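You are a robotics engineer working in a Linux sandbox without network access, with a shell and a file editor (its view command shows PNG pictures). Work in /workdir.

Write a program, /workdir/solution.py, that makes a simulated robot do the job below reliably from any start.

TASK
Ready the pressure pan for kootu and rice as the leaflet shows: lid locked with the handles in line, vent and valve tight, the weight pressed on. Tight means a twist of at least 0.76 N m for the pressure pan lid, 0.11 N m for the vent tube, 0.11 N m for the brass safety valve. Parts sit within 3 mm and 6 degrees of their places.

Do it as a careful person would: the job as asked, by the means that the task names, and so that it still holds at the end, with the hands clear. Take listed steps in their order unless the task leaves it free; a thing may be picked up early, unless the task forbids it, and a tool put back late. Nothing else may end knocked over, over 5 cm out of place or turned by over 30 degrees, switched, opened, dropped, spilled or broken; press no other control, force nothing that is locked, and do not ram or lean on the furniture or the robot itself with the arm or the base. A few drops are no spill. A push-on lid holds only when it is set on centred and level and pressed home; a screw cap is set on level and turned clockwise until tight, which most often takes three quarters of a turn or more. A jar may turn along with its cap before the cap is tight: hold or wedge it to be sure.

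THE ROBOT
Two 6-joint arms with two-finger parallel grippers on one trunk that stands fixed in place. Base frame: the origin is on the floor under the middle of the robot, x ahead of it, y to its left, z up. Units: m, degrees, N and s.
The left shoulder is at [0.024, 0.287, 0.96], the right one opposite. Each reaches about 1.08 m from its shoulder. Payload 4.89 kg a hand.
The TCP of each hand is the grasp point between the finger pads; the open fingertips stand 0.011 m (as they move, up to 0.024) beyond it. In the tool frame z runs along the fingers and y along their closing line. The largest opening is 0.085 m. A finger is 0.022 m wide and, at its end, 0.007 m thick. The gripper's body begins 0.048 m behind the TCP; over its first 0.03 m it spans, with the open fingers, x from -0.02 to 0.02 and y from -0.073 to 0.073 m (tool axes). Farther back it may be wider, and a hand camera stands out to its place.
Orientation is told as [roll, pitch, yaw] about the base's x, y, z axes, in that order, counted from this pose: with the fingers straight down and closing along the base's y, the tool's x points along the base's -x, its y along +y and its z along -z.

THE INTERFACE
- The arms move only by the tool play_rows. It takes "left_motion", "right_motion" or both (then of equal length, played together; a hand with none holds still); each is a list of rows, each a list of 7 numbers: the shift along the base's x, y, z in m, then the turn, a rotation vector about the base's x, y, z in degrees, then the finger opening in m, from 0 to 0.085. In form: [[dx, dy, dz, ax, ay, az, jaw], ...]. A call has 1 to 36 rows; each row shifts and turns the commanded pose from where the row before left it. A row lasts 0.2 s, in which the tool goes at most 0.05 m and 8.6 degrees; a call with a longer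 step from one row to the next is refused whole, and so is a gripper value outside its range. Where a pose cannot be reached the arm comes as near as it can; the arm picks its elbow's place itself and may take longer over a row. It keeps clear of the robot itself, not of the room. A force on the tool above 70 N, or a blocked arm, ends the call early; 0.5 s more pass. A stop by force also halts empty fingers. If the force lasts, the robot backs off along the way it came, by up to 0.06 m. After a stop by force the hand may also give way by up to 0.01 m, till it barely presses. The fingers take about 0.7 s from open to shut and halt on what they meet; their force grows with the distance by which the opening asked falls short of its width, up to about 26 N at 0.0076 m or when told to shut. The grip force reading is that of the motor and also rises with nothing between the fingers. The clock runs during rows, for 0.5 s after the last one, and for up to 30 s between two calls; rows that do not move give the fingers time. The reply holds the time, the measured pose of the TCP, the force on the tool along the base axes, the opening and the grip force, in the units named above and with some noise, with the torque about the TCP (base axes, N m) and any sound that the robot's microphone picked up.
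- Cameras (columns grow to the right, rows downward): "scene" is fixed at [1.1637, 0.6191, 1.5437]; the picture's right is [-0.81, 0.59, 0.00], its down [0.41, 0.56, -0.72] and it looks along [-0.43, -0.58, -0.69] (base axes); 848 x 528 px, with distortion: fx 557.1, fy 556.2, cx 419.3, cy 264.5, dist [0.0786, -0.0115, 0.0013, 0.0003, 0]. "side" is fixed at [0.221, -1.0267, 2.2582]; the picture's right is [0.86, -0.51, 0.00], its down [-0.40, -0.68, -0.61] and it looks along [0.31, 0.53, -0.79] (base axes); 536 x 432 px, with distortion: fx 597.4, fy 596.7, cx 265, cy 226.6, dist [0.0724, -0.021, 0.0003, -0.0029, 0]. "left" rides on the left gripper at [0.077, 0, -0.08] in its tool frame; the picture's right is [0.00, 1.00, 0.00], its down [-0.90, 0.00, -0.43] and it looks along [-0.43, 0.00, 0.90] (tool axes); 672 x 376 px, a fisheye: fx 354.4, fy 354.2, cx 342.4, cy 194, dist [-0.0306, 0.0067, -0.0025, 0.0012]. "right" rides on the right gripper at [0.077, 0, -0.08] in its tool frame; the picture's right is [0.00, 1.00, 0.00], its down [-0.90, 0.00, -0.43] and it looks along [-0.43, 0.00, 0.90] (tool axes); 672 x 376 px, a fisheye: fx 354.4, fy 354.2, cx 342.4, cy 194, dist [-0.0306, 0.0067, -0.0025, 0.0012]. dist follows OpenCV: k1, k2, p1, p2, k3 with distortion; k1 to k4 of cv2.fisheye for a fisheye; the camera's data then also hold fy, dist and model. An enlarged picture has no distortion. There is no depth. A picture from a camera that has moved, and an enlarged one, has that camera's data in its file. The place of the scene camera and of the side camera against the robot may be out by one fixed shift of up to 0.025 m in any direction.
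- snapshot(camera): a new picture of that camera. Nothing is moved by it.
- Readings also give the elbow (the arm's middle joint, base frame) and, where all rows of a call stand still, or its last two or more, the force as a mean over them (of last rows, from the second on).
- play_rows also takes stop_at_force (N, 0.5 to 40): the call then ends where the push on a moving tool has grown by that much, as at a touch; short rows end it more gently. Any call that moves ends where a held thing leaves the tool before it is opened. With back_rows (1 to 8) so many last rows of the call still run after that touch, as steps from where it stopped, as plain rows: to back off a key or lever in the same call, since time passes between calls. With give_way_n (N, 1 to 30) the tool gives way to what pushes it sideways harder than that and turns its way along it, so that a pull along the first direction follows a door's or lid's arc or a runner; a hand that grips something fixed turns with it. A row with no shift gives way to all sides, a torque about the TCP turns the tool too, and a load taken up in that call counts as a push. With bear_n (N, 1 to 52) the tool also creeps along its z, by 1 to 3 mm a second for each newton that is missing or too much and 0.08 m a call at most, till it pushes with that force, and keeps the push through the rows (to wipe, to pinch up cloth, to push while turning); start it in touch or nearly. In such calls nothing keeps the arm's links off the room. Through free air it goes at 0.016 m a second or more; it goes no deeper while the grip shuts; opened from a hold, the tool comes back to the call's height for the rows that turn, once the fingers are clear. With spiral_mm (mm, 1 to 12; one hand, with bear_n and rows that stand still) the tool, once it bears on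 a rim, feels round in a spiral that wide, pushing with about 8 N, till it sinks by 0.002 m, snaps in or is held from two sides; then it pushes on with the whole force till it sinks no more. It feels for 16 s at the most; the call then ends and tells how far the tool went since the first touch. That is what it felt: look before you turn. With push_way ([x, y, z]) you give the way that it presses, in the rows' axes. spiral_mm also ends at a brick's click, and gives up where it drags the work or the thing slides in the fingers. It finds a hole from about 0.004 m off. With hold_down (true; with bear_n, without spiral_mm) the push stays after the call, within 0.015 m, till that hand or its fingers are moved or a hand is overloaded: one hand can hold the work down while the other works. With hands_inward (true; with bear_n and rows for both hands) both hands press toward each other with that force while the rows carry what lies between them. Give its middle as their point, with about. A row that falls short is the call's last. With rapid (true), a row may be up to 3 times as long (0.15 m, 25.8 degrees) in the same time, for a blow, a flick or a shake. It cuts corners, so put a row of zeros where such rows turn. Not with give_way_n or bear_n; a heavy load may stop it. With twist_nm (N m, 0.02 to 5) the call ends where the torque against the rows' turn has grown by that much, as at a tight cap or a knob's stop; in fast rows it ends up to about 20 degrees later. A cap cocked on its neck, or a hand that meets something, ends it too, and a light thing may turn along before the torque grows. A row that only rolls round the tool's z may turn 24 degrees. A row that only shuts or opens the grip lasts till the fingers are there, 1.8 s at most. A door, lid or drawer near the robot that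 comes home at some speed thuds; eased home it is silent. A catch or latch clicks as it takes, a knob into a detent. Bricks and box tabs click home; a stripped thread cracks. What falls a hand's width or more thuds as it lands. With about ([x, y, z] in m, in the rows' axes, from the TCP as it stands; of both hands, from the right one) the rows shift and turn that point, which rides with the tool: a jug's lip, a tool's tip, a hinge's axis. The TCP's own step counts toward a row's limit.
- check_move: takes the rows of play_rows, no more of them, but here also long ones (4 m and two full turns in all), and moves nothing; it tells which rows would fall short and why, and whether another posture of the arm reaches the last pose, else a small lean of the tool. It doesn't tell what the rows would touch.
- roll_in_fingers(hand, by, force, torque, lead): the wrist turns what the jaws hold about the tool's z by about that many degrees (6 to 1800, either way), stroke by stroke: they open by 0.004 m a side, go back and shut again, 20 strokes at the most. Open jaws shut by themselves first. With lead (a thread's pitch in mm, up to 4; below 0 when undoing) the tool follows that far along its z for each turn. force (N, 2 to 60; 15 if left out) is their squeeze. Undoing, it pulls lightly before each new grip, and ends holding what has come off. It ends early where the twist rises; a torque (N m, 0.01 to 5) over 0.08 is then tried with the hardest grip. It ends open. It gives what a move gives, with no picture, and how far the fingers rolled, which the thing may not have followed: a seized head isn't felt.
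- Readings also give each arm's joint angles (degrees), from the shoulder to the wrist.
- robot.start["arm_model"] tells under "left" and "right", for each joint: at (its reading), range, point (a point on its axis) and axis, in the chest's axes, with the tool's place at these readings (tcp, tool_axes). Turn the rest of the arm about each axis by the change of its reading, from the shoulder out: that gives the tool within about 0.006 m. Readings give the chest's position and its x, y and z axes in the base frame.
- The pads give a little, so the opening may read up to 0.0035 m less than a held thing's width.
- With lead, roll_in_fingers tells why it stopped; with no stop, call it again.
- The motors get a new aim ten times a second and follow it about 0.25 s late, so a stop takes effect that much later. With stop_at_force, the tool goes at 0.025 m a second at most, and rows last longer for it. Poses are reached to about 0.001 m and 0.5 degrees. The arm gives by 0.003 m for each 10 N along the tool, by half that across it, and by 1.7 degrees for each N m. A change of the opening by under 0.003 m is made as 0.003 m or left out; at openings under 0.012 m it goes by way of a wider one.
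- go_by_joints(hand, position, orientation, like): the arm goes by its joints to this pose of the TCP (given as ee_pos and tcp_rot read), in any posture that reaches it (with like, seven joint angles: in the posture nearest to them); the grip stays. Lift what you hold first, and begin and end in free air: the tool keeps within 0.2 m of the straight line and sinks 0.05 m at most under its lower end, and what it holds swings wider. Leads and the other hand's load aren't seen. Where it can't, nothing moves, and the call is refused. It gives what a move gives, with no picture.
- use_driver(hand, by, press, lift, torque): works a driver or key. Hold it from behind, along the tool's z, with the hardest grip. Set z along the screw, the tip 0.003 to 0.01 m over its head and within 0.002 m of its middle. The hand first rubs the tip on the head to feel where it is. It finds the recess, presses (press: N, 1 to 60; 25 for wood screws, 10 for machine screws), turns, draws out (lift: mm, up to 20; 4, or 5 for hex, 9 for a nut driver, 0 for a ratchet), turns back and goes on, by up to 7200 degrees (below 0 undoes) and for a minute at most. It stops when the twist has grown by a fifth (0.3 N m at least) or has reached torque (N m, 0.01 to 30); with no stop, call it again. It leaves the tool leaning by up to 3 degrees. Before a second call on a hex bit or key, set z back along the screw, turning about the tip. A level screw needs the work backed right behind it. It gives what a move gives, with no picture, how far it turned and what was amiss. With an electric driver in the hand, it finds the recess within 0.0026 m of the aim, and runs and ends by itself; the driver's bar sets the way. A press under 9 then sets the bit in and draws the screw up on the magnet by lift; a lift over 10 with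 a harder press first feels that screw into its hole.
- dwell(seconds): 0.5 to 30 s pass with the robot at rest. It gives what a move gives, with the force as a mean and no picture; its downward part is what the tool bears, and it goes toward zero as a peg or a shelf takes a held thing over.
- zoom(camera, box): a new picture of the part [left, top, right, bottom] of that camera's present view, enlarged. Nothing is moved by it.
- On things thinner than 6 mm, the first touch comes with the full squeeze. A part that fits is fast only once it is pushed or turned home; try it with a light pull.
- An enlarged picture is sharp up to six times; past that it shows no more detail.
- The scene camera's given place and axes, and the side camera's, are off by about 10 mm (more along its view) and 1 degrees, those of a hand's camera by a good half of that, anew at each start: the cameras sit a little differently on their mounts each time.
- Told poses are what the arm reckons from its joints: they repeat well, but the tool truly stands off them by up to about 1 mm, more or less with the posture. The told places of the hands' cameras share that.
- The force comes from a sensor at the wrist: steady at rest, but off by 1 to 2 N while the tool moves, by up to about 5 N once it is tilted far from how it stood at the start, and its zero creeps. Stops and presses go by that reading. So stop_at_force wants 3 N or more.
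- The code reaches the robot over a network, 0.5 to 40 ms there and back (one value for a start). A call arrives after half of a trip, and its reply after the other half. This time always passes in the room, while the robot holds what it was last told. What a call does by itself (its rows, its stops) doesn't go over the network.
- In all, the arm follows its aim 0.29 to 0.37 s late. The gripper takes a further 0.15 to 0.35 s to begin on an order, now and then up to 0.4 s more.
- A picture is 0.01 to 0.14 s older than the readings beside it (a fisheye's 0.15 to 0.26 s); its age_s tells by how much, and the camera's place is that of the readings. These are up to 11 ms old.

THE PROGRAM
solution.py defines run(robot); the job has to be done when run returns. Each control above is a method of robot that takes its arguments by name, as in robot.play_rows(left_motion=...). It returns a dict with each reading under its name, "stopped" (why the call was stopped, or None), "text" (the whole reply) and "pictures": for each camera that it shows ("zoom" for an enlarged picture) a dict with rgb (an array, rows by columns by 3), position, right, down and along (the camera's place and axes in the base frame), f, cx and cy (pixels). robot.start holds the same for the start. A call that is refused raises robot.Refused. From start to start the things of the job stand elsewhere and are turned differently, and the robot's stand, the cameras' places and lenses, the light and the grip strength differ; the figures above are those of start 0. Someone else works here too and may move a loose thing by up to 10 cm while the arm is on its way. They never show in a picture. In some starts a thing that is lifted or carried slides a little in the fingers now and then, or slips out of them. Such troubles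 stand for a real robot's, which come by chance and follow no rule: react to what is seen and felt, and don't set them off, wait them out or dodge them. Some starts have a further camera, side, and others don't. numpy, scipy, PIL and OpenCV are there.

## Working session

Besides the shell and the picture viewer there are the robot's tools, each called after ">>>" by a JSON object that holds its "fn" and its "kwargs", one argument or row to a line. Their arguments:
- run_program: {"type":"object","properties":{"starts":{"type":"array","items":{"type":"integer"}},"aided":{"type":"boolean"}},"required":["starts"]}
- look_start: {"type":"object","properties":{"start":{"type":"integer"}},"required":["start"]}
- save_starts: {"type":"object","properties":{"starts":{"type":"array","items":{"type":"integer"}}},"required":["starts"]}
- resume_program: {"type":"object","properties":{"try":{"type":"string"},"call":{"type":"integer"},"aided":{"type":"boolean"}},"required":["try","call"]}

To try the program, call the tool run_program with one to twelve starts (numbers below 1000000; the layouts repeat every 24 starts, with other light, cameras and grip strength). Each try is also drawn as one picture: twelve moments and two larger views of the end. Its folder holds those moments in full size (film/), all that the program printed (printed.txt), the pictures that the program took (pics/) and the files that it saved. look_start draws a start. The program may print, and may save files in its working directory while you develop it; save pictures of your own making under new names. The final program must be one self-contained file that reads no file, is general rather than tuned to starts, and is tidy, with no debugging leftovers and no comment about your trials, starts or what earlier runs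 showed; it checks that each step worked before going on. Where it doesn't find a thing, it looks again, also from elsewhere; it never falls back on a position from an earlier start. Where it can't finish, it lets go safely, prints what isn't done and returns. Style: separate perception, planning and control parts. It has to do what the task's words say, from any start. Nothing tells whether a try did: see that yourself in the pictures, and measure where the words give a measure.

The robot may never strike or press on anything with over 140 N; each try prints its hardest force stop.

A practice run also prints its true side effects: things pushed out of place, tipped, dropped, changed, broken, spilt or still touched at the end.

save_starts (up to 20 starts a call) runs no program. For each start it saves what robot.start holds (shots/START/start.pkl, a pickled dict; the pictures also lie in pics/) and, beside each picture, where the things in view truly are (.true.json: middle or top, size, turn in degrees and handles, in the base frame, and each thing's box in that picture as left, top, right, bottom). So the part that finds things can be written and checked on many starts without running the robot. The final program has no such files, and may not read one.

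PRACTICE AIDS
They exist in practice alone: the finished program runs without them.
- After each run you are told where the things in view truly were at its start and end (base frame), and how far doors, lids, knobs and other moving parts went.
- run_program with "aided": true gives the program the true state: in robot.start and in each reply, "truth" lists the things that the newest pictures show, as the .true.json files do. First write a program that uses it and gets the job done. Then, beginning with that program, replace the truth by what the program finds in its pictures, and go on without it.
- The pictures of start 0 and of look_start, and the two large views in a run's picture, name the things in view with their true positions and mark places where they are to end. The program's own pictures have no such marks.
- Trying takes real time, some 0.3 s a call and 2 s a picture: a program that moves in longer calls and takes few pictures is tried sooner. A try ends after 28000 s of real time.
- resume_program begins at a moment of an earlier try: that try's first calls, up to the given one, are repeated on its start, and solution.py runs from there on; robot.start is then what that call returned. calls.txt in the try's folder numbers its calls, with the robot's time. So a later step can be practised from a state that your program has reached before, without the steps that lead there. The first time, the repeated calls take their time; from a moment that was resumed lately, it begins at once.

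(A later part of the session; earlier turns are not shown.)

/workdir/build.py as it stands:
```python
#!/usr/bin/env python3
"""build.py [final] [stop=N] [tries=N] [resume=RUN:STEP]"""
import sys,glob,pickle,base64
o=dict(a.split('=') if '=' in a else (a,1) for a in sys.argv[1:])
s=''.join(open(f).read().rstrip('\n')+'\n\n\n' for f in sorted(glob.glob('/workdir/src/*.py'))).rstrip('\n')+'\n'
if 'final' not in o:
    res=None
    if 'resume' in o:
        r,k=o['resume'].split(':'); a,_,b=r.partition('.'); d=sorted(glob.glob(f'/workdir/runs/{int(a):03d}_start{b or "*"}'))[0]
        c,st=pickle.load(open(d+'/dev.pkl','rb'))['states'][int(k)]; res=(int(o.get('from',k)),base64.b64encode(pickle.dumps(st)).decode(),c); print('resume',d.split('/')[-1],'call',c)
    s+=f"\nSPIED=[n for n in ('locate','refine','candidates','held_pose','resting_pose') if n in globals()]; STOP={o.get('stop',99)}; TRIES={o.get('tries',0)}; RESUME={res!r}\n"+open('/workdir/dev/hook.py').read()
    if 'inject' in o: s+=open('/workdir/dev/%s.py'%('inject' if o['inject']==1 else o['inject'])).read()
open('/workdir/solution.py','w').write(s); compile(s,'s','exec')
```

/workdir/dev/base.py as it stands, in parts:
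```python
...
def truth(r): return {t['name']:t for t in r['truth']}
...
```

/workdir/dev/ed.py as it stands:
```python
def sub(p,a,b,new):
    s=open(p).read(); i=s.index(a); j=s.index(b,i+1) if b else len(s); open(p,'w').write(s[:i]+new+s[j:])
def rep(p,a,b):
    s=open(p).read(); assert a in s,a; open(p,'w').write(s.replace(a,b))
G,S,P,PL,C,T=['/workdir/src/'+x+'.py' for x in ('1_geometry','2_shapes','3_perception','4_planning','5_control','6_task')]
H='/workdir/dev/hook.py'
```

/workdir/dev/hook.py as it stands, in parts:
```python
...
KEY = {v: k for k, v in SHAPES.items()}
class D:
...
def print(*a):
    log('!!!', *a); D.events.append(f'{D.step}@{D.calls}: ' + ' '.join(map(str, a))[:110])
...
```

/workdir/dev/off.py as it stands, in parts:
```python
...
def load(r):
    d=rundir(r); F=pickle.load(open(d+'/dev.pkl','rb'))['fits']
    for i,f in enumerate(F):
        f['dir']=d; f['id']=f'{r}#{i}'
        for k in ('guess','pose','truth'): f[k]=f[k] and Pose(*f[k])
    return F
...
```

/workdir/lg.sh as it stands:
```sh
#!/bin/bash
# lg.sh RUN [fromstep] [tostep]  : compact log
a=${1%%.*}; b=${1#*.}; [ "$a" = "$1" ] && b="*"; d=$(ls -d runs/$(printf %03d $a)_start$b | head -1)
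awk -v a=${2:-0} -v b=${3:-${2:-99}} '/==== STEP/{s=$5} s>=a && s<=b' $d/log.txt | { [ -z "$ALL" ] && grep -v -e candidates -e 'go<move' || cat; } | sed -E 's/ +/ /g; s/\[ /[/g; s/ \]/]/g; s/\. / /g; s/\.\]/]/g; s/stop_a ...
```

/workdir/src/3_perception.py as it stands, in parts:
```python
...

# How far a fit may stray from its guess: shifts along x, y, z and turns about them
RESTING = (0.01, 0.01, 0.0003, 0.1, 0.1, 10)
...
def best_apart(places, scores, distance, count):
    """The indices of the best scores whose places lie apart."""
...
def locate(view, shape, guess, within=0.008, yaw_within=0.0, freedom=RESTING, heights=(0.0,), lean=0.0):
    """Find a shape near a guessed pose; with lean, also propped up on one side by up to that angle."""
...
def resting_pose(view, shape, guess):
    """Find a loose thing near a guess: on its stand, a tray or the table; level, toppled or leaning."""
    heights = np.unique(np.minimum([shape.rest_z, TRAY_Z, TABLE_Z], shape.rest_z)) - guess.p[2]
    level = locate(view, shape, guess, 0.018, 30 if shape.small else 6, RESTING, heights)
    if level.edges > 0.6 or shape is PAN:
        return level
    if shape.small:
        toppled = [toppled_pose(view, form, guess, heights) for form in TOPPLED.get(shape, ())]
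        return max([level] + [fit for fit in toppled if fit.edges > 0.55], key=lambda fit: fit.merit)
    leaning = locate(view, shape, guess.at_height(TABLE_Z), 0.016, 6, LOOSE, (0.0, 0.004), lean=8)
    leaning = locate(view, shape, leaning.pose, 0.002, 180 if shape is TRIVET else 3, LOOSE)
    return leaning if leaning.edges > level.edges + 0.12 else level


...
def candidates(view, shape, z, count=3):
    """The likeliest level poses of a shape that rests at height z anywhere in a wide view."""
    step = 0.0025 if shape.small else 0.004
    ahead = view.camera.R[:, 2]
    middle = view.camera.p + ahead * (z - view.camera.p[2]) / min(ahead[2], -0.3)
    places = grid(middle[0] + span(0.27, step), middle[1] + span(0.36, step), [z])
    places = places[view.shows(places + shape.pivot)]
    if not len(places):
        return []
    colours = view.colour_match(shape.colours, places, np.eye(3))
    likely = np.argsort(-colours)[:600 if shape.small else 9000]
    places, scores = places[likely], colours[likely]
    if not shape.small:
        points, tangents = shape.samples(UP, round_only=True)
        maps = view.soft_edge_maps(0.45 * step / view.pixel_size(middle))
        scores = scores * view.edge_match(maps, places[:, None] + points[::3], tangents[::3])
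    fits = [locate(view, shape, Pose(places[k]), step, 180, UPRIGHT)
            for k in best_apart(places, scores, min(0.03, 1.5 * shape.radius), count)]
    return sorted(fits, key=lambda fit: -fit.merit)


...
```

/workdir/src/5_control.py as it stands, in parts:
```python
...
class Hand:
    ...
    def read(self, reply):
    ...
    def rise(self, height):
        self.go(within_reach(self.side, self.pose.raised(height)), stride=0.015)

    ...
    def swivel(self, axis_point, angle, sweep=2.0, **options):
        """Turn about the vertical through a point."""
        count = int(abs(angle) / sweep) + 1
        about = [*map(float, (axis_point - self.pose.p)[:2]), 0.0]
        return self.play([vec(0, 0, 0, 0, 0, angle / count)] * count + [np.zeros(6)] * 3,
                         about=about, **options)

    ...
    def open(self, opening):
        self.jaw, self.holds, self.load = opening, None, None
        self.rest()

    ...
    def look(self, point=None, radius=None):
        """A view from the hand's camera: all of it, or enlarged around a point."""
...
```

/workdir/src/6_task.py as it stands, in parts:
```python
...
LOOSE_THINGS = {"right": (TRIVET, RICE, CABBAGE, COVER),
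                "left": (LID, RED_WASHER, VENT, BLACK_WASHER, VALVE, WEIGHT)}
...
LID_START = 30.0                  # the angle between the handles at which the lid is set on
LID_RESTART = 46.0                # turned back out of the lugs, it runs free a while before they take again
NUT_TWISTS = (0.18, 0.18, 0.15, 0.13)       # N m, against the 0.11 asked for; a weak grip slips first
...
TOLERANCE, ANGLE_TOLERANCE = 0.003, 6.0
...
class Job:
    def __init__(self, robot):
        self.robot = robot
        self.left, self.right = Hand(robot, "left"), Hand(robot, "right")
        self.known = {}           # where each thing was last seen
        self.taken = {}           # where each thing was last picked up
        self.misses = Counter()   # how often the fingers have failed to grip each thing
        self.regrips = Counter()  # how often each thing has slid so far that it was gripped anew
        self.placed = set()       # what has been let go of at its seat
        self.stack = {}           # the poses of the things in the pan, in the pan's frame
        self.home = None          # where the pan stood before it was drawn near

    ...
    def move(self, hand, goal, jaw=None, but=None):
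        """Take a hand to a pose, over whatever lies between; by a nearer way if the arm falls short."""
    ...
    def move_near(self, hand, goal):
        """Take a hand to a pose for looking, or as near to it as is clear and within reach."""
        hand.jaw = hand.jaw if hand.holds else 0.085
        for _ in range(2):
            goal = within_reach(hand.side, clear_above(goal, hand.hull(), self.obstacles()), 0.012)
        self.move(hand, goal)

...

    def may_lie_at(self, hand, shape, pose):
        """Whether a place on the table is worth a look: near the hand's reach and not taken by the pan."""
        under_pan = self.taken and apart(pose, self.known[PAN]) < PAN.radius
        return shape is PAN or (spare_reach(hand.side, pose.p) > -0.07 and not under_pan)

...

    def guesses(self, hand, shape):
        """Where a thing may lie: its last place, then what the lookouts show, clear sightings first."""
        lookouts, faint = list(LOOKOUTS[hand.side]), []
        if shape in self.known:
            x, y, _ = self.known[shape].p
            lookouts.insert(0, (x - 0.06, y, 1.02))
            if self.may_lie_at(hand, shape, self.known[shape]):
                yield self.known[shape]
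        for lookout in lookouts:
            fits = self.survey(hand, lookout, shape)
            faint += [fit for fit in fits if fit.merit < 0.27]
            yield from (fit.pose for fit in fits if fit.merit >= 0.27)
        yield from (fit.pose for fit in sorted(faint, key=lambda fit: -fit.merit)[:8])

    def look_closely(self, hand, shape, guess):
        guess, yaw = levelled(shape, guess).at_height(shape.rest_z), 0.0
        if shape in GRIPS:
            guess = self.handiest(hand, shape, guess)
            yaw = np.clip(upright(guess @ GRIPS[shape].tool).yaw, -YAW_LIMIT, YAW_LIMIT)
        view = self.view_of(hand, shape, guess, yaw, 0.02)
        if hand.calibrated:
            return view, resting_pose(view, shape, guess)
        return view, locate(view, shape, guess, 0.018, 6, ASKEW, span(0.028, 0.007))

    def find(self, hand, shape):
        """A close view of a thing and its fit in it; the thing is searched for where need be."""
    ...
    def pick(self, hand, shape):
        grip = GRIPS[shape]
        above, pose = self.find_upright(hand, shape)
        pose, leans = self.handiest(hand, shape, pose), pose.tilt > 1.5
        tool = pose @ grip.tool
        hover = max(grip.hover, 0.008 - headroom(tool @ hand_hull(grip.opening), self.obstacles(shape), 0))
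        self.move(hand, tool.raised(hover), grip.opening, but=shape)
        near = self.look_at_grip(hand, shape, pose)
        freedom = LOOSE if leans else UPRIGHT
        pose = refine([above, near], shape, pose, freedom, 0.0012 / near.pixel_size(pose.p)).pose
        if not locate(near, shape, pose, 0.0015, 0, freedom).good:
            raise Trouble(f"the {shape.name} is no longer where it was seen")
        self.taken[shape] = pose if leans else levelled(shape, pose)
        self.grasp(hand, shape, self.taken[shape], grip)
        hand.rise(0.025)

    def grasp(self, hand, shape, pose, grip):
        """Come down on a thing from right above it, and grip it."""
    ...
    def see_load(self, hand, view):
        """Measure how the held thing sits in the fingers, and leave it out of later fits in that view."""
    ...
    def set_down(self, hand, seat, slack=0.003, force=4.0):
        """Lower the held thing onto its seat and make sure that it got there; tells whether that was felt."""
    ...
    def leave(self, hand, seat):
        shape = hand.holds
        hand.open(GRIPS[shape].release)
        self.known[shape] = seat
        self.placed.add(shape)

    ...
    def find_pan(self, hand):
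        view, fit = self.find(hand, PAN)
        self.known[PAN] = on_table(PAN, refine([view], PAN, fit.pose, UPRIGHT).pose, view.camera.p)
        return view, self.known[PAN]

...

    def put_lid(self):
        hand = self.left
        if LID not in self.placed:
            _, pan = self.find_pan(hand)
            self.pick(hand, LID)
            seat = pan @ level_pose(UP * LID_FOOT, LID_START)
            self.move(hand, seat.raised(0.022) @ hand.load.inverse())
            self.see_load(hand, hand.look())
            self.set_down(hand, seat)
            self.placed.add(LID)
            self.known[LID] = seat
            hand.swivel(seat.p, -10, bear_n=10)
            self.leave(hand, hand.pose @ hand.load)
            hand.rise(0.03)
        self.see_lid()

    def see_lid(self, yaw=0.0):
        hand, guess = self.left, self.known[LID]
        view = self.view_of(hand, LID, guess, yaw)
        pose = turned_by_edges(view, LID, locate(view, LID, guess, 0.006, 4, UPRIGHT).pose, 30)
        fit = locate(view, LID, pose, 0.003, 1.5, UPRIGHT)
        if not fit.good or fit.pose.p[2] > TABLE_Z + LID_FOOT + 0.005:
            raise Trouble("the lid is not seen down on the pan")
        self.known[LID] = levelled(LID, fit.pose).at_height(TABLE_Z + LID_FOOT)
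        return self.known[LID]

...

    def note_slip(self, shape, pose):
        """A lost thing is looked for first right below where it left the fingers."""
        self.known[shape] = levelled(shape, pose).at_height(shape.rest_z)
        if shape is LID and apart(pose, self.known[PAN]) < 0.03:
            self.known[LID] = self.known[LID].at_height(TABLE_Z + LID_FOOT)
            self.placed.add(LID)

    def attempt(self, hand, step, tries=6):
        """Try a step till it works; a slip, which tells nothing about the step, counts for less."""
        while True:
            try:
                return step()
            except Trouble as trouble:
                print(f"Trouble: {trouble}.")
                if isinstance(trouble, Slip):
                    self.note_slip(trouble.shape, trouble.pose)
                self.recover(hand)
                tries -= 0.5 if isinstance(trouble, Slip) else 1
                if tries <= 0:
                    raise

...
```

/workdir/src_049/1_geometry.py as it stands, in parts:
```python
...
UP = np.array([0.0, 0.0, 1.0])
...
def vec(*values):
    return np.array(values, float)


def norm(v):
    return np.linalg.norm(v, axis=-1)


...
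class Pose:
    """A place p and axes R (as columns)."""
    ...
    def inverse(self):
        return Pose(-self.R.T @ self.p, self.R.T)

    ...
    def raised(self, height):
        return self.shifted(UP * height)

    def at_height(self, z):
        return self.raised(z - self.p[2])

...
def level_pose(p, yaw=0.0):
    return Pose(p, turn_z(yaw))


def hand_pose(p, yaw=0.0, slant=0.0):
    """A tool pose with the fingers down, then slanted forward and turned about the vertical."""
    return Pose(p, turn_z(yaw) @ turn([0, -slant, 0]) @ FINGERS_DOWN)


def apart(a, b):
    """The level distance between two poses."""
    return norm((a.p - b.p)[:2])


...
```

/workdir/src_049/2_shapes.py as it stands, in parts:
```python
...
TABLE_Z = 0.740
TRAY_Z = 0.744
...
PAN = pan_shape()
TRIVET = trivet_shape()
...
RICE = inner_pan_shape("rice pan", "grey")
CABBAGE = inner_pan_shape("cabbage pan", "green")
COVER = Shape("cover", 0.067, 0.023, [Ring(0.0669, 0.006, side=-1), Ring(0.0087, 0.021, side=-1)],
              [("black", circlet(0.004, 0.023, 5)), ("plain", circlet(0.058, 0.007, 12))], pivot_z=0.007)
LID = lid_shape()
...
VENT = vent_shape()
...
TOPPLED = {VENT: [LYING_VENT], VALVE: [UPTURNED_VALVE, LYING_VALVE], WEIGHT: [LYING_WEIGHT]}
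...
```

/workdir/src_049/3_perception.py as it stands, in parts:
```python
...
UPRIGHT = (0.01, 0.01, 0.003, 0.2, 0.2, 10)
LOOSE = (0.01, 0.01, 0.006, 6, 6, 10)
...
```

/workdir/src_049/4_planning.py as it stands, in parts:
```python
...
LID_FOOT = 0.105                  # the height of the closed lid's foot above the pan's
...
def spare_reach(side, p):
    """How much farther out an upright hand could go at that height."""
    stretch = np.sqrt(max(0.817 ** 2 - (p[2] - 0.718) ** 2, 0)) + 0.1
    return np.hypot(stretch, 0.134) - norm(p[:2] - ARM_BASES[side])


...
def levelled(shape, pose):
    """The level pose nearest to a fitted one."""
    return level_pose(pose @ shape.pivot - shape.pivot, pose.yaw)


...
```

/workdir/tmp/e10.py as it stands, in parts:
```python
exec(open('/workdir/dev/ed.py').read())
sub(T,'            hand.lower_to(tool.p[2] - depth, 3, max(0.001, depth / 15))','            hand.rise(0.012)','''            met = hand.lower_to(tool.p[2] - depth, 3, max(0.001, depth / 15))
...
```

View /workdir/tmp/a.png

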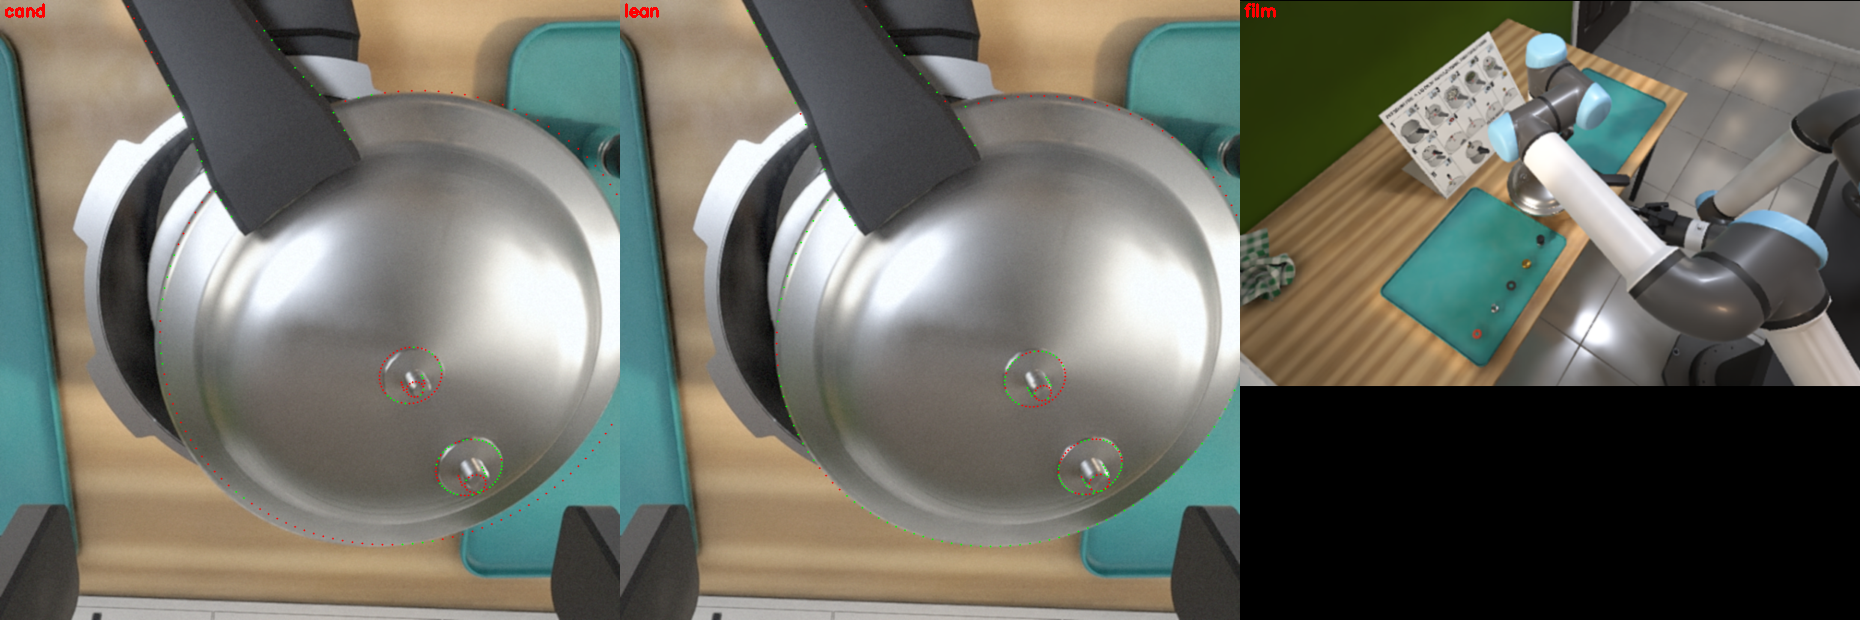

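```bash
cd /workdir && cat > tmp/e11.py <<'E'
exec(open('/workdir/dev/ed.py').read())
sub(P,'    """Find a loose thing near a guess: on its stand','    level = locate(view, shape, guess, 0.018','''    """Find a loose thing near a guess: at that height or a step lower; level, toppled or leaning."""
    heights = np.unique(np.minimum(vec(shape.rest_z, TRAY_Z, TABLE_Z) - shape.rest_z, 0))
''')
rep(P,'guess.at_height(TABLE_Z), 0.016, 6, LOOSE','guess.raised(heights[0]), 0.016, 6, LOOSE')
sub(T,'    def may_lie_at(','    def guesses(','''    def at_rest(self, shape, pose):
        """The level pose in which a loose thing lies at that place; the lid may lie on the pan."""
        on_pan = shape is LID and LID in self.taken and apart(pose, self.known[PAN]) < PAN.radius
        return levelled(shape, pose).at_height(LID_PERCH_Z if on_pan else shape.rest_z)

    def may_lie_at(self, hand, shape, pose):
        """Whether a place is worth a look: near the hand's reach, not in the pan and not in the air."""
        by_pan = bool(self.taken) and apart(pose, self.known[PAN]) < PAN.radius
        high = pose.p[2] > TABLE_Z + PAN.height / 2
        return shape is PAN or (spare_reach(hand.side, pose.p) > -0.07 and by_pan == high)

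    def survey(self, hand, lookout, wanted):
        """Note where the loose things of a hand's side lie; gives the candidates for one of them."""
        self.move_near(hand, hand_pose(lookout))
        view, found = hand.look(), []

        def sightings(shape):
            heights = [shape.rest_z] + [LID_PERCH_Z] * (shape is LID and LID in self.taken)
            return best_first(fit for z in heights for fit in candidates(view, shape, z)
                              if self.may_lie_at(hand, shape, fit.pose))[:2]

        for shape in dict.fromkeys((*LOOSE_THINGS[hand.side], PAN, wanted)):
            if shape is wanted or not (shape in self.known or shape is hand.holds):
                fits = sightings(shape)
                if fits and fits[0].merit > (0.35 if shape in self.known else 0.27):
                    self.known[shape] = self.at_rest(shape, fits[0].pose)
                if shape is wanted:
                    found = [fit for fit in fits if fit.merit > 0.12]
        found += [fit for form in TOPPLED.get(wanted, ()) for fit in sightings(form) if fit.merit > 0.2]
        return best_first(found)

''')
rep(T,'yield from (fit.pose for fit in sorted(faint, key=lambda fit: -fit.merit)[:8])','yield from (fit.pose for fit in best_first(faint)[:8])')
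rep(T,'guess, yaw = levelled(shape, guess).at_height(shape.rest_z), 0.0','guess, yaw = self.at_rest(shape, guess), 0.0')
rep(P,'''    fits = [locate(view, shape, Pose(places[k]), step, 180, UPRIGHT)
            for k in best_apart(places, scores, min(0.03, 1.5 * shape.radius), count)]
    return sorted(fits, key=lambda fit: -fit.merit)
''','''    return best_first(locate(view, shape, Pose(places[k]), step, 180, UPRIGHT)
                      for k in best_apart(places, scores, min(0.03, 1.5 * shape.radius), count))
''')
rep(P,'''# How far a fit may stray''','''def best_first(fits):
    return sorted(fits, key=lambda fit: -fit.merit)


# How far a fit may stray''')
rep(T,'''        self.taken[shape] = pose if leans else levelled(shape, pose)
        self.grasp(hand, shape, self.taken[shape], grip)
''','''        pose = pose if leans else levelled(shape, pose)
        if pose.p[2] < TABLE_Z + PAN.height / 2:
            self.taken[shape] = pose
        self.grasp(hand, shape, pose, grip)
''')
rep(T,'# where each thing was last picked up','# where each thing was last picked up from the table')
sub(T,'    def put_lid(self):','    def see_lid(','''    def put_lid(self):
        if LID not in self.placed:
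            from_seat = self.find(self.left, LID)[1].pose.p - self.known[PAN].raised(LID_FOOT).p
            if norm(from_seat) > PAN.radius:
                self.find_pan(self.left)
            if norm(from_seat) > TOLERANCE:         # else it has dropped right into its seat
                self.carry_lid()
        self.see_lid()

    def carry_lid(self):
        hand, seat = self.left, self.known[PAN] @ level_pose(UP * LID_FOOT, LID_START)
        self.pick(hand, LID)
        self.move(hand, seat.raised(0.022) @ hand.load.inverse())
        self.see_load(hand, hand.look())
        self.set_down(hand, seat)
        hand.swivel(seat.p, -10, bear_n=10)
        self.leave(hand, hand.pose @ hand.load)
        hand.rise(0.03)

''')
sub(T,'    def note_slip(','    def attempt(','')
rep(T,'''                if isinstance(trouble, Slip):
                    self.note_slip(trouble.shape, trouble.pose)
''','''                if isinstance(trouble, Slip):       # it is looked for first below where it was missed
                    self.known[trouble.shape] = self.at_rest(trouble.shape, trouble.pose)
''')
rep(T,'LID_RESTART = ','LID_PERCH_Z = TABLE_Z + LID_FOOT + 0.004      # the foot of a lid that lies askew on the pan\nLID_RESTART = ')
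E
python3 tmp/e11.py && grep -n "LID_PERCH_Z =" -B3 -A3 src/6_task.py && ./build.py resume=50.512:8 stop=10 && sed -n 170,182p runs/050_start512/calls.txt | cut -c1-200
```

```text
14-                     (1.5, -30, 0, 32, -10), (1, -85, 0, 12, 0))
15-LID_TWIST = 1.3                   # N m, against the 0.76 asked for
16-LID_START = 30.0                  # the angle between the handles at which the lid is set on
17:LID_PERCH_Z = TABLE_Z + LID_FOOT + 0.004      # the foot of a lid that lies askew on the pan
18-LID_RESTART = 46.0                # turned back out of the lugs, it runs free a while before they take again
19-NUT_TWISTS = (0.18, 0.18, 0.15, 0.13)       # N m, against the 0.11 asked for; a weak grip slips first
20-THREAD_LEAD = 1.25                # mm
resume 050_start512 call 167
170 372.9 s play_rows
171 372.9 s zoom
172 375.8 s play_rows
173 375.8 s snapshot
174 378.1 s play_rows
175 380.3 s play_rows
176 381.9 s play_rows
177 386.4 s play_rows
178 387.9 s play_rows
179 389.7 s play_rows
180 393.1 s play_rows
181 393.1 s zoom
182 395.7 s play_rows
```

```bash
cd /workdir && python3 - <<'E'
exec(open('/workdir/dev/ed.py').read())
s=open(T).read().split('\n'); s[16],s[17]=s[17],s[16]; open(T,'w').write('\n'.join(s))
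E
cat > dev/lid512.py <<'E'
_st2 = Job.steps
def steps2(self):
    r = _st2(self)
    self.taken[LID] = level_pose([0.9016, 0.375, 0.7436], -87.8)
    self.known[PAN] = level_pose([0.7972, 0.0077, 0.740], -178.8)
    self.known[LID] = self.at_rest(LID, level_pose([0.7976, 0.0099, 0.87], -148))
    self.left.jaw = 0.0125
    return r
Job.steps = steps2
E
./build.py resume=50.512:8 stop=10 inject=lid512
```

```text
resume 050_start512 call 167
```

>>> {"fn": "resume_program", "kwargs": {
  "try": "050_start512",
  "call": 179,
  "aided": true
}}

```text
start 512: the program ran to its end; ended at 494 s after 57 calls; force stops 0; side effects: small cooker is still touched; picture: runs/052_start512/film.png
truly, at the start (base frame, m): pressure pan middle [0.857, -0.013, 0.796], turned -177.0 degrees; lifting trivet middle [0.774, -0.234, 0.794], turned -91.0 degrees; rice pan middle [0.76, -0.431, 0.766], turned -91.0 degrees; cabbage pan middle [0.947, -0.255, 0.766], turned -91.0 degrees; flat pan cover middle [0.933, -0.435, 0.755], turned -91.0 degrees; red washer middle [0.739, 0.448, 0.754], turned -89.0 degrees; black washer middle [0.742, 0.308, 0.754], turned -89.0 degrees; pressure pan lid middle [0.902, 0.311, 0.769], turned -89.0 degrees; vent tube middle [0.74, 0.378, 0.765], turned -89.0 degrees; brass safety valve middle [0.743, 0.238, 0.752], turned -89.0 degrees; small whistle weight middle [0.744, 0.168, 0.767], turned -89.0 degrees; teal tray middle [0.852, 0.31, 0.748], turned -89.0 degrees
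truly, at the end (base frame, m): pressure pan middle [0.729, 0.006, 0.796], turned -178.0 degrees; lifting trivet middle [0.796, 0.009, 0.795], turned 180.0 degrees; rice pan middle [0.796, 0.009, 0.774], turned -88.0 degrees; cabbage pan middle [0.796, 0.009, 0.813], turned -91.0 degrees; flat pan cover middle [0.795, 0.008, 0.841], turned -90.0 degrees; red washer middle [0.739, 0.448, 0.754], turned -89.0 degrees; black washer middle [0.742, 0.308, 0.754], turned -89.0 degrees; pressure pan lid middle [0.731, 0.008, 0.87], turned 180.0 degrees; vent tube middle [0.74, 0.378, 0.765], turned -89.0 degrees; brass safety valve middle [0.743, 0.238, 0.752], turned -89.0 degrees; small whistle weight middle [0.744, 0.168, 0.767], turned -89.0 degrees; leaflet middle [1.149, -0.015, 0.873], turned -92.0 degrees; teal tray middle [0.852, 0.31, 0.748], turned -89.0 degrees; teal tray middle [0.85, -0.333, 0.746], turned -91.0 degrees
9@224: The lid is locked with 1.35 N m, -1.0 degrees off the line. | calls 224 pics 11 294s
```

```bash
cd /workdir && ./lg.sh 52.512 8 | cut -c1-220
```

```text
[169 390s] ==== STEP 8 the lid set on
[171 392s] #0 resting_pose LID 003_zoom [800.5 27.6 845] y-152.9 t0.0 e0.14 c0.93 dg [2.9 17.7 -4] err [-11.6 -23.5 -5] -5.9 3.7s
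[175 410s] #5 resting_pose LID 005_zoom [811.9 48.8 849.5] y-148.6 t5.1 e0.71 c0.91 dg [0.9 4.3 0.5] err [-0.2 -2.4 -0.5] -1.6 3.3s
[177 415s] #6 resting_pose LID 006_zoom [813.1 47.4 848] y-146.0 t4.7 e0.70 c0.91 dg [1.3 -3.6 -1] err [1 -3.7 -2] 1.0 3.6s
[179 421s] #7 refine LID 007_left [812.8 47.6 848.3] y-146.2 t4.5 e0.56 c0.91 dg [-0.2 0.2 0.2] err [0.7 -3.5 -1.7] 0.8 0.1s
[179 421s] #8 locate LID 007_left [811.8 48.2 848.4] y-146.1 t4.7 e0.59 c0.78 dg [-1 0.6 0.2] err [-0.3 -2.9 -1.6] 0.9 0.1s
[180 423s] L lower_to<grasp {sf: 4.0} [834.5 66.7 905.1] [-2.1 -4.1 -55.9] w74.8 F [0 -0.1 0.4] 
[181 425s] L shut<grasp [834.4 66.6 905.3] [-2.1 -4.1 -55.9] w58.5 F [-0.2 -0.1 0.6] => LID[812.7 50.2 850] y-148 t5
[182 426s] L go<rise [834.8 66.4 929.5] [-2.3 -4.1 -56] w58.5 F [0.1 -0.3 -3.6] => LID[813.7 50.2 875] y-148 t5
[184 428s] #9 held_pose LID 008_left [796.5 8.3 867.7] y-148.4 t0.4 e0.53 c0.77 dg [-0.6 0.6 0.2] err [-0.4 0.1 0.7] 1.6 1.0s
[185 430s] L go<set_down [819.2 19.9 926.1] [0.4 -0.1 -58.8] w58.5 F [-0.2 -0.4 -3.2] => LID[796.9 8.2 866] y-150 t0
[186 432s] L lower_to<set_down {sf: 5.0} [818.8 20.5 911.6] [0.4 -0.1 -58.8] w58.5 F [-0.3 -0.5 -3.1] => LID[796.9 8.2 852] y-150 t0
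[187 434s] L lower_to<set_down {sf: 4.0} [818.8 19.4 904.8] [0.2 -0.1 -58.8] w58.5 F [-0.8 -1 -1.8] {stopped: touch} => LID[795.9 8.2 845] y-150 t0
[188 436s] L swivel<carry_lid {bear_n: 10} [820.5 15.6 904.6] [0.2 -0.3 -68.3] w58.5 F [-2 0 5.6] => LID[796.6 8.1 845] y-160 t0
[189 439s] L open<leave [820.6 15.6 904.6] [0.1 -0.4 -68.3] w72.1 F [-0.3 -0.3 -0.1] => LID[796.6 7.1 845] y-160 t0
[190 441s] L go<rise [820.5 15.8 929.7] [0.6 -0.3 -68.8] w72.1 F [-0.6 -0.1 0.1] 
[191 442s] L go<rise [820.7 15.9 934.8] [0.1 -0.4 -68.3] w72.1 F [0.2 -0.3 0.3] 
[193 446s] #10 locate LID 009_zoom [797.4 7.2 845.5] y-160.1 t0.3 e0.63 c0.91 dg [1 0.2 -1.1] err [0.8 0.2 0.5] -0.1 0.4s
[193 446s] #11 locate LID 009_zoom [797.4 7.3 845.5] y-160.1 t0.2 e0.64 c0.91 dg [0 0 -0] err [0.8 0.2 0.5] -0.1 0.1s
```

```bash
cd /workdir && cp -r src src_052 && cat tmp/drift.py tmp/stk.py; cat > dev/peek.py <<'E'
_st2 = Job.steps
def steps2(self):
    r = _st2(self)
    def show(tag):
        self.robot.snapshot(camera='scene')
        print(tag, *[f"{KEY[s][:3]}{D.truth[s]['centre'][:2]}{D.truth[s]['yaw']:.0f}" for s in (PAN, TRIVET, RICE) if s in D.truth])
        print(tag, *[f"{KEY[s][:3]}{D.truth[s]['centre'][:2]}" for s in (CABBAGE, COVER, VENT, LID) if s in D.truth])
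    show('before')
    return r + [('peek', self.right, lambda: show('after'))]
Job.steps = steps2
_steps_ = _steps
_steps = lambda self: _steps_(self) + [('peek',)]
E
./build.py resume=50.508:15 inject=peek; ./lg.sh 50.508 15 | cut -c1-200;  ./lg.sh 50.508 5 | tail -12| cut -c1-200; cat runs/050_start508/printed.txt
```

```text
import glob,re,sys,numpy as np
np.set_printoptions(precision=1,suppress=True)
for d in sorted(sum((glob.glob(f'runs/{a}*/log.txt') for a in sys.argv[1:]),[])):
    P={}; out=[]
    def snap(tag):
        out.append(tag+':'+' '.join('%+.0f%+.0f'%tuple((P[k]-P['PAN'])[:2]) for k in ('TRIVET','RICE','CABBAGE','COVER') if k in P and np.hypot(*(P[k]-P['PAN'])[:2])<20))
    for l in open(d):
        for m in re.finditer(r'(PAN|TRIVET|RICE|CABBAGE|COVER)\[([^]]*)\]',l): P[m[1]]=np.array(m[2].split(),float)
        m=re.search(r'STEP (\d+)',l)
        if m and int(m[1]) in (3,4,6,10,15): snap(m[1])
    snap('end'); print(d.split('start')[1][:-8],' | '.join(out))
import glob,re,sys,numpy as np
K=('TRIVET','RICE','CABBAGE','COVER'); Z=dict(TRIVET=745,RICE=752,CABBAGE=791,COVER=829.5); S=dict(TRIVET=5,RICE=12,CABBAGE=51,COVER=90)
B=dict(zip(K[1:],K)); f=lambda v:'%+.1f%+.1f'%tuple(v[:2]); g=lambda v:'%+.0f%+.0f'%tuple(v[:2])
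who=sys.argv[1]; n=0;m1=0
for d in sorted(sum((glob.glob(f'runs/{a}*/log.txt') for a in sys.argv[2:]),[])):
    P={};T={};E={};out=[];cur=None
    L=open(d).read().split('\n')
    for i,l in enumerate(L):
        for m in re.finditer(r'(PAN|TRIVET|RICE|CABBAGE|COVER)\[([^]]*)\] y(\S+) t(\S+)',l): P[m[1]]=np.array(m[2].split(),float);T[m[1]]=m[4]
        m=re.search(r'(locate|LEAN) (TRIVET|RICE|CABBAGE|COVER) (\d+_zoom )?\[([^]]*)\]( \[([^]]*)\])?',l)
        if m: cur=(m[2],np.array(m[4].split(),float),np.hypot(*np.array(m[6].split(),float)[:2]) if m[6] else 0)
        m=re.search(r'(locate|refine) PAN \S+ \[([^]]*)\].*err \[([^]]*)\]',l)
        if m and cur and (m[1]=='refine')==(cur[0] in K[2:]):
            pan=np.array(m[2].split(),float); P['PAN']=pan-np.array(m[3].split(),float)
            k=cur[0];E[k]=cur[1]-pan
            if k==who and k in P and B.get(k,'PAN') in P:
                b=B.get(k)
                out.append('e%s r%.1f z%+.1f t%.0f/T%s r%s z%+.0f t%s'%(f(E[k]),np.hypot(*(E[k]-E.get(b,0))[:2]),E[k][2]-S[k],cur[2],g(P[k]-P['PAN']),g(P[k]-P[b or 'PAN']),P[k][2]-Z[k],T[k]))
            cur=None
    if out: print(d[6:8]+'.'+d.split('start')[1][:-8],*out,sep=' | ')
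resume 050_start508 call 324
[324 798s] ==== STEP 15 the pan back in its place
[326 807s] R go<slide_pan [644.5 -123.3 835] [-0.1 -69.7 3.5] w31.5 F [-7.2 -0.1 2] 
[327 808s] R go<slide_pan [647.1 -124.5 835.2] [0.1 -69.7 3.3] w31.5 F [-6.2 1.5 2.7] 
[328 810s] R open<slide_pan [647.1 -124.6 835.3] [0.1 -69.7 3.3] w60.5 F [-0.8 -1.2 2.5] 
[329 812s] R go<slide_pan [649.6 -125.9 925.5] [0.1 -69.7 2.3] w60.5 F [-0.3 -1.3 2.1] 
[330 813s] R go<slide_pan [646.6 -125 925.3] [0.1 -69.7 3.3] w60.5 F [-0.2 -0.8 2.1] 
[331 817s] !!! The pressure pan is ready.
[111 252s] R lower_to<set_down {sf: 4.0} [738.9 -85 866.8] [-0.4 0 -1.8] w17.8 F [-0.4 0.1 1.3] {stopped: touch} 
[112 254s] R lower_to<leave_in_pan {sf: 14} [739.2 -85.1 865.8] [-0.4 0 -1.8] w17.8 F [-0.7 -0.7 1.4] {stopped: touch} 
[113 256s] R leave_in_pan<carry_into_pan {sf: 9} [738.8 -85.8 865.7] [-0.4 0 -1.8] w17.8 F [-0.2 0.2 1.1] 
[114 257s] R open<leave [738.8 -85.8 865.6] [-0.4 0 -1.8] w30.1 F [-0 0 0.9] 
[115 259s] R go<leave_in_pan [738 -86.4 889.9] [-0.4 0 -1.8] w30.1 F [-0.3 -0.5 -0.2] 
[116 260s] R go<leave_in_pan [738.8 -85.5 900.1] [0.1 -0.2 -1.8] w30.1 F [-0.3 -0.6 -1] 
[118 262s] #62 resting_pose PAN 034_zoom [737.9 -86.3 740.5] y178.0 t0.0 e0.79 c0.86 dg [-0.7 -0.3 0.5] 0.6s
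[118 262s] #63 refine PAN 034_zoom [737.8 -86.3 740.7] y178.0 t0.0 e0.77 c0.86 dg [-0.1 0 0.2] 0.0s
[120 267s] #64 locate COVER 035_zoom [738.5 -85.9 829.8] y-2.0 t0.0 e0.99 c0.92 dg [0.1 -0.8 -0.2] 0.7s
[120 267s] #65 locate PAN 035_zoom [738.6 -86.5 741.3] y178.0 t0.0 e0.65 c0.86 dg [0.5 -0.2 1.3] 0.6s
[120 267s] LEAN COVER [738.5 -85.9 829.8] [0 -0.1 0]
[120 267s] #66 refine PAN 035_zoom [738.3 -86.4 740.6] y178.0 t0.1 e0.68 c0.86 dg [-0.3 0.1 -0.7] 0.0s
9@215: The lid is locked with 1.36 N m, -0.8 degrees off the line.
11@260: The vent tube is down on its washer and holds 0.18 N m.
13@304: The safety valve is down on its washer and holds 0.18 N m.
15@331: The pressure pan is ready. | calls 331 pics 83 1944s
```

>>> {"fn": "resume_program", "kwargs": {
  "try": "050_start508",
  "call": 324,
  "aided": true
}}

```text
start 508: the program ran to its end; ended at 817 s after 10 calls; force stops 0; side effects: none; picture: runs/053_start508/film.png
truly, at the start (base frame, m): pressure pan middle [0.808, -0.113, 0.796], turned 180.0 degrees; lifting trivet middle [0.726, -0.324, 0.794], turned -91.0 degrees; rice pan middle [0.713, -0.522, 0.766], turned -91.0 degrees; cabbage pan middle [0.898, -0.344, 0.766], turned -91.0 degrees; flat pan cover middle [0.886, -0.524, 0.755], turned -91.0 degrees; red washer middle [0.69, 0.35, 0.754], turned -90.0 degrees; black washer middle [0.69, 0.21, 0.754], turned -90.0 degrees; pressure pan lid middle [0.85, 0.21, 0.769], turned -90.0 degrees; vent tube middle [0.69, 0.28, 0.765], turned -90.0 degrees; brass safety valve middle [0.69, 0.14, 0.752], turned -90.0 degrees; small whistle weight middle [0.689, 0.07, 0.767], turned -90.0 degrees; teal tray middle [0.8, 0.21, 0.748], turned -90.0 degrees
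truly, at the end (base frame, m): pressure pan middle [0.802, -0.115, 0.796], turned -176.0 degrees; lifting trivet middle [0.872, -0.108, 0.795], turned -175.0 degrees; rice pan middle [0.873, -0.106, 0.774], turned -87.0 degrees; cabbage pan middle [0.872, -0.105, 0.813], turned -85.0 degrees; flat pan cover middle [0.871, -0.106, 0.841], turned -86.0 degrees; red washer middle [0.869, -0.111, 0.884], turned -105.0 degrees; black washer middle [0.919, -0.109, 0.883], turned -79.0 degrees; pressure pan lid middle [0.804, -0.113, 0.87], turned -178.0 degrees; vent tube middle [0.869, -0.111, 0.906], turned -98.0 degrees; brass safety valve middle [0.919, -0.109, 0.892], turned -85.0 degrees; small whistle weight middle [0.869, -0.111, 0.928], turned 40.0 degrees
truly, parts that move: second window handle turns from 0 (shut) to 90 (open) degrees: 0 at the start, 0 to 0 on the way, 0 at the end
14@327: before PAN[0.643, -0.094]-177 TRI[0.713, -0.088]-176 RIC[0.714, -0.086]-88
14@327: before CAB[0.713, -0.085] COV[0.712, -0.086] VEN[0.71, -0.091] LID[0.645, -0.092]
Traceback (most recent call last):
  File "solution.py", line 2028, in run
    try: _run(Spy(robot))
         ~~~~^^^^^^^^^^^^
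  File "solution.py", line 1908, in run
    for done, (_, hand, step) in enumerate(steps):
              ^^^^^^^^^^^^^^^
ValueError: not enough values to unpack (expected 3, got 1)
 | calls 334 pics 3 47s
```

```bash
cd /workdir && ./lg.sh 50.508 7 9 | cut -c1-200 | grep -v "swivel<turn_lid" | head -60
```

```text
[137 307s] ==== STEP 7 the pan held by its handle
[139 311s] #86 resting_pose PAN 044_zoom [738.3 -86.1 740.7] y178.0 t0.1 e0.77 c0.86 dg [0.3 0.3 0.7] 1.5s
[139 311s] #87 refine PAN 044_zoom [738.2 -86 740.9] y178.0 t0.0 e0.77 c0.86 dg [-0.1 0.1 0.3] 0.0s
[143 320s] #88 resting_pose PAN 046_zoom [738.4 -86.3 740.6] y178.0 t0.0 e0.78 c0.86 dg [-0.2 -0.2 0.6] 1.7s
[143 320s] #89 refine PAN 046_zoom [738.3 -86.3 740.8] y178.0 t0.0 e0.77 c0.86 dg [-0.1 0 0.2] 0.1s
[146 327s] R lower_to<hold_pan {sf: 6} [509.7 -78.3 835.1] [-0.2 -70 -1.9] w60.5 F [-0.4 -1.1 3.4] 
[147 329s] R shut<hold_pan [509.7 -78.5 835.2] [-0.1 -70 -1.9] w31.5 F [-0.2 -1.9 3.2] 
[148 331s] R go<slide_pan [485.6 -101.3 834.7] [-0.2 -70 -0.9] w32.5 F [3.5 1.7 1.6] 
[149 332s] R go<slide_pan [484.4 -103.3 834.7] [-0.4 -69.8 -1.4] w32.9 F [2.1 1.5 2.2] 
[150 333s] R open<slide_pan [483.6 -105 835.9] [-0.4 -69.8 -2.4] w60.5 F [0.2 -0.2 0.8] 
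[151 335s] R go<slide_pan [483.7 -105.3 925.4] [-0.4 -69.8 -2.4] w60.5 F [-0.3 -1.5 1.4] 
[153 339s] #90 resting_pose PAN 048_zoom [714.8 -90.5 740.6] y-177.0 t0.0 e0.78 c0.86 dg [1.4 19.7 0.6] 0.4s
[155 341s] #91 resting_pose PAN 049_zoom [715 -90.5 740.5] y-177.1 t0.0 e0.77 c0.86 dg [0.3 0 0.5] 0.5s
[155 341s] #92 refine PAN 049_zoom [714.9 -90.5 740.8] y-177.1 t0.1 e0.75 c0.86 dg [-0.1 0.1 0.2] 0.0s
[157 342s] #93 resting_pose PAN 050_zoom [714.9 -90.5 740.5] y-177.1 t0.0 e0.77 c0.86 dg [-0.3 0.1 0.5] 1.1s
[157 342s] #94 refine PAN 050_zoom [714.7 -90.5 740.8] y-177.1 t0.0 e0.74 c0.86 dg [-0.2 0 0.2] 0.1s
[160 350s] R lower_to<hold_pan {sf: 6} [486.7 -101.8 835.4] [-0.2 -69.7 3.1] w60.5 F [-0.7 -1.2 1.7] 
[161 352s] R shut<hold_pan [486.7 -102 835.5] [-0.2 -69.7 3] w31.5 F [-0.8 -1.7 2.5] 
[161 352s] ==== STEP 8 the lid set on
[163 357s] #95 resting_pose PAN 052_zoom [715 -89.2 739.5] y-177.6 t0.1 e0.75 c0.73 dg [-0 1.3 -0.5] 0.4s
[163 357s] #96 refine PAN 052_zoom [715 -89.1 739.4] y-177.6 t0.1 e0.75 c0.73 dg [-0.1 0.1 -0.1] 0.0s
[165 361s] #97 resting_pose LID 053_zoom [851.4 276.5 740.6] y-89.0 t0.0 e0.64 c0.91 dg [10.6 -8.7 -3.4] 0.7s
[167 364s] #98 refine LID 054_left [850.8 276.2 741.8] y-89.2 t0.1 e0.64 c0.91 dg [-0.6 -0.3 1.2] 0.1s
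[167 364s] #99 locate LID 054_left [850.3 276.1 742] y-90.3 t0.0 e0.58 c0.94 dg [-0.5 -0.1 0.2] 0.1s
[168 366s] L lower_to<grasp {sf: 4.0} [850.6 301.6 799.8] [0 0 1.1] w75.2 F [0 -0.2 1.8] 
[169 368s] L shut<grasp [850.6 300.9 801.4] [-0.1 -0.1 1.1] w58.4 F [-1.4 -1.7 4.3] 
[170 370s] L go<rise [850.8 302.2 824.4] [-0.3 -0.2 1.1] w58.4 F [0.1 0.1 -2.8] 
[171 371s] L go<rise [850.9 300.2 826] [0 0.1 1.1] w58.4 F [-0.4 -0 -3.5] 
[173 376s] #100 held_pose LID 055_left [714.5 -88 869.1] y-147.7 t0.1 e0.53 c0.27 dg [-0.3 0.1 1.2] 1.0s
[174 379s] L go<set_down [737 -75.7 927.1] [0 -0.4 -57.5] w58.4 F [0.1 0.2 -2.3] 
[175 380s] L lower_to<set_down {sf: 5.0} [736.7 -75.6 912.9] [0 -0.4 -57.5] w58.4 F [-0.1 -0.1 -3] 
[176 383s] L lower_to<set_down {sf: 4.0} [736.5 -75.3 903.4] [-0.1 -0.4 -57.4] w58.4 F [-0.8 0.3 -2.6] {stopped: touch} 
[177 385s] L swivel<put_lid {bear_n: 10} [738.6 -79.2 903] [-0.2 -0.3 -67] w58.4 F [-0.8 1.3 5.7] 
[178 387s] L open<leave [738.6 -79.1 903] [-0.3 -0.6 -67] w72.1 F [-0.5 0.8 1.4] 
[179 389s] L go<rise [738.4 -79.3 929.4] [0.1 -0.2 -67.5] w72.1 F [-0.4 0.1 1] 
[180 390s] L go<rise [738.3 -79.3 933.5] [-0.4 -0.7 -66.9] w72.1 F [-0.8 0 1.1] 
[182 394s] #101 locate LID 056_zoom [714.1 -89.3 845.4] y-158.2 t0.2 e0.69 c0.78 dg [-0.6 -0.1 0.9] 0.4s
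[182 394s] #102 locate LID 056_zoom [714.2 -89.3 845.5] y-158.2 t0.2 e0.69 c0.79 dg [0.1 0 0] 0.1s
[182 394s] ==== STEP 9 the lid locked
[184 396s] #103 locate LID 057_zoom [713.7 -89.3 845.5] y-158.2 t0.0 e0.73 c0.82 dg [-0.5 -0 0.5] 0.6s
[184 396s] #104 locate LID 057_zoom [713.7 -89.3 845.5] y-158.2 t0.0 e0.74 c0.82 dg [-0 0 0] 0.1s
[186 402s] L lower_to<turn_lid {sf: 4.0} [626.2 -124.4 882.6] [-0.2 0 21.6] w61.9 F [0.2 -0.4 1.2] 
[187 403s] L turn_lid<lock_lid [626.3 -124.4 882.6] [-0.2 0 21.6] w61.9 F [0.1 -0.5 1.2] 
[188 405s] L shut<turn_lid [626.3 -124.6 882.6] [0 0 21.6] w49.7 F [-0.1 -0.7 1.1] 
[211 439s] L open<turn_lid [619.1 -90.4 881.2] [-0.4 0.1 -0.2] w64.4 F [-0.3 -0.6 1] 
[212 440s] L go<rise [619.1 -87.2 917.8] [-0.4 0 -1.2] w64.4 F [-0 -0.2 1.4] 
[213 442s] L go<rise [618.9 -90.3 916.1] [-0.4 0 -0.3] w64.4 F [-0.1 0.5 1] 
[215 445s] #105 locate LID 058_zoom [714.6 -88.4 843.5] y-178.2 t0.3 e0.71 c0.92 dg [1.4 2 0.1] 0.7s
[215 445s] #106 locate LID 058_zoom [714.6 -88.4 843.5] y-178.4 t0.3 e0.70 c0.92 dg [0 0 0] 0.1s
[215 445s] !!! The lid is locked with 1.36 N m, -0.8 degrees off the line.
```

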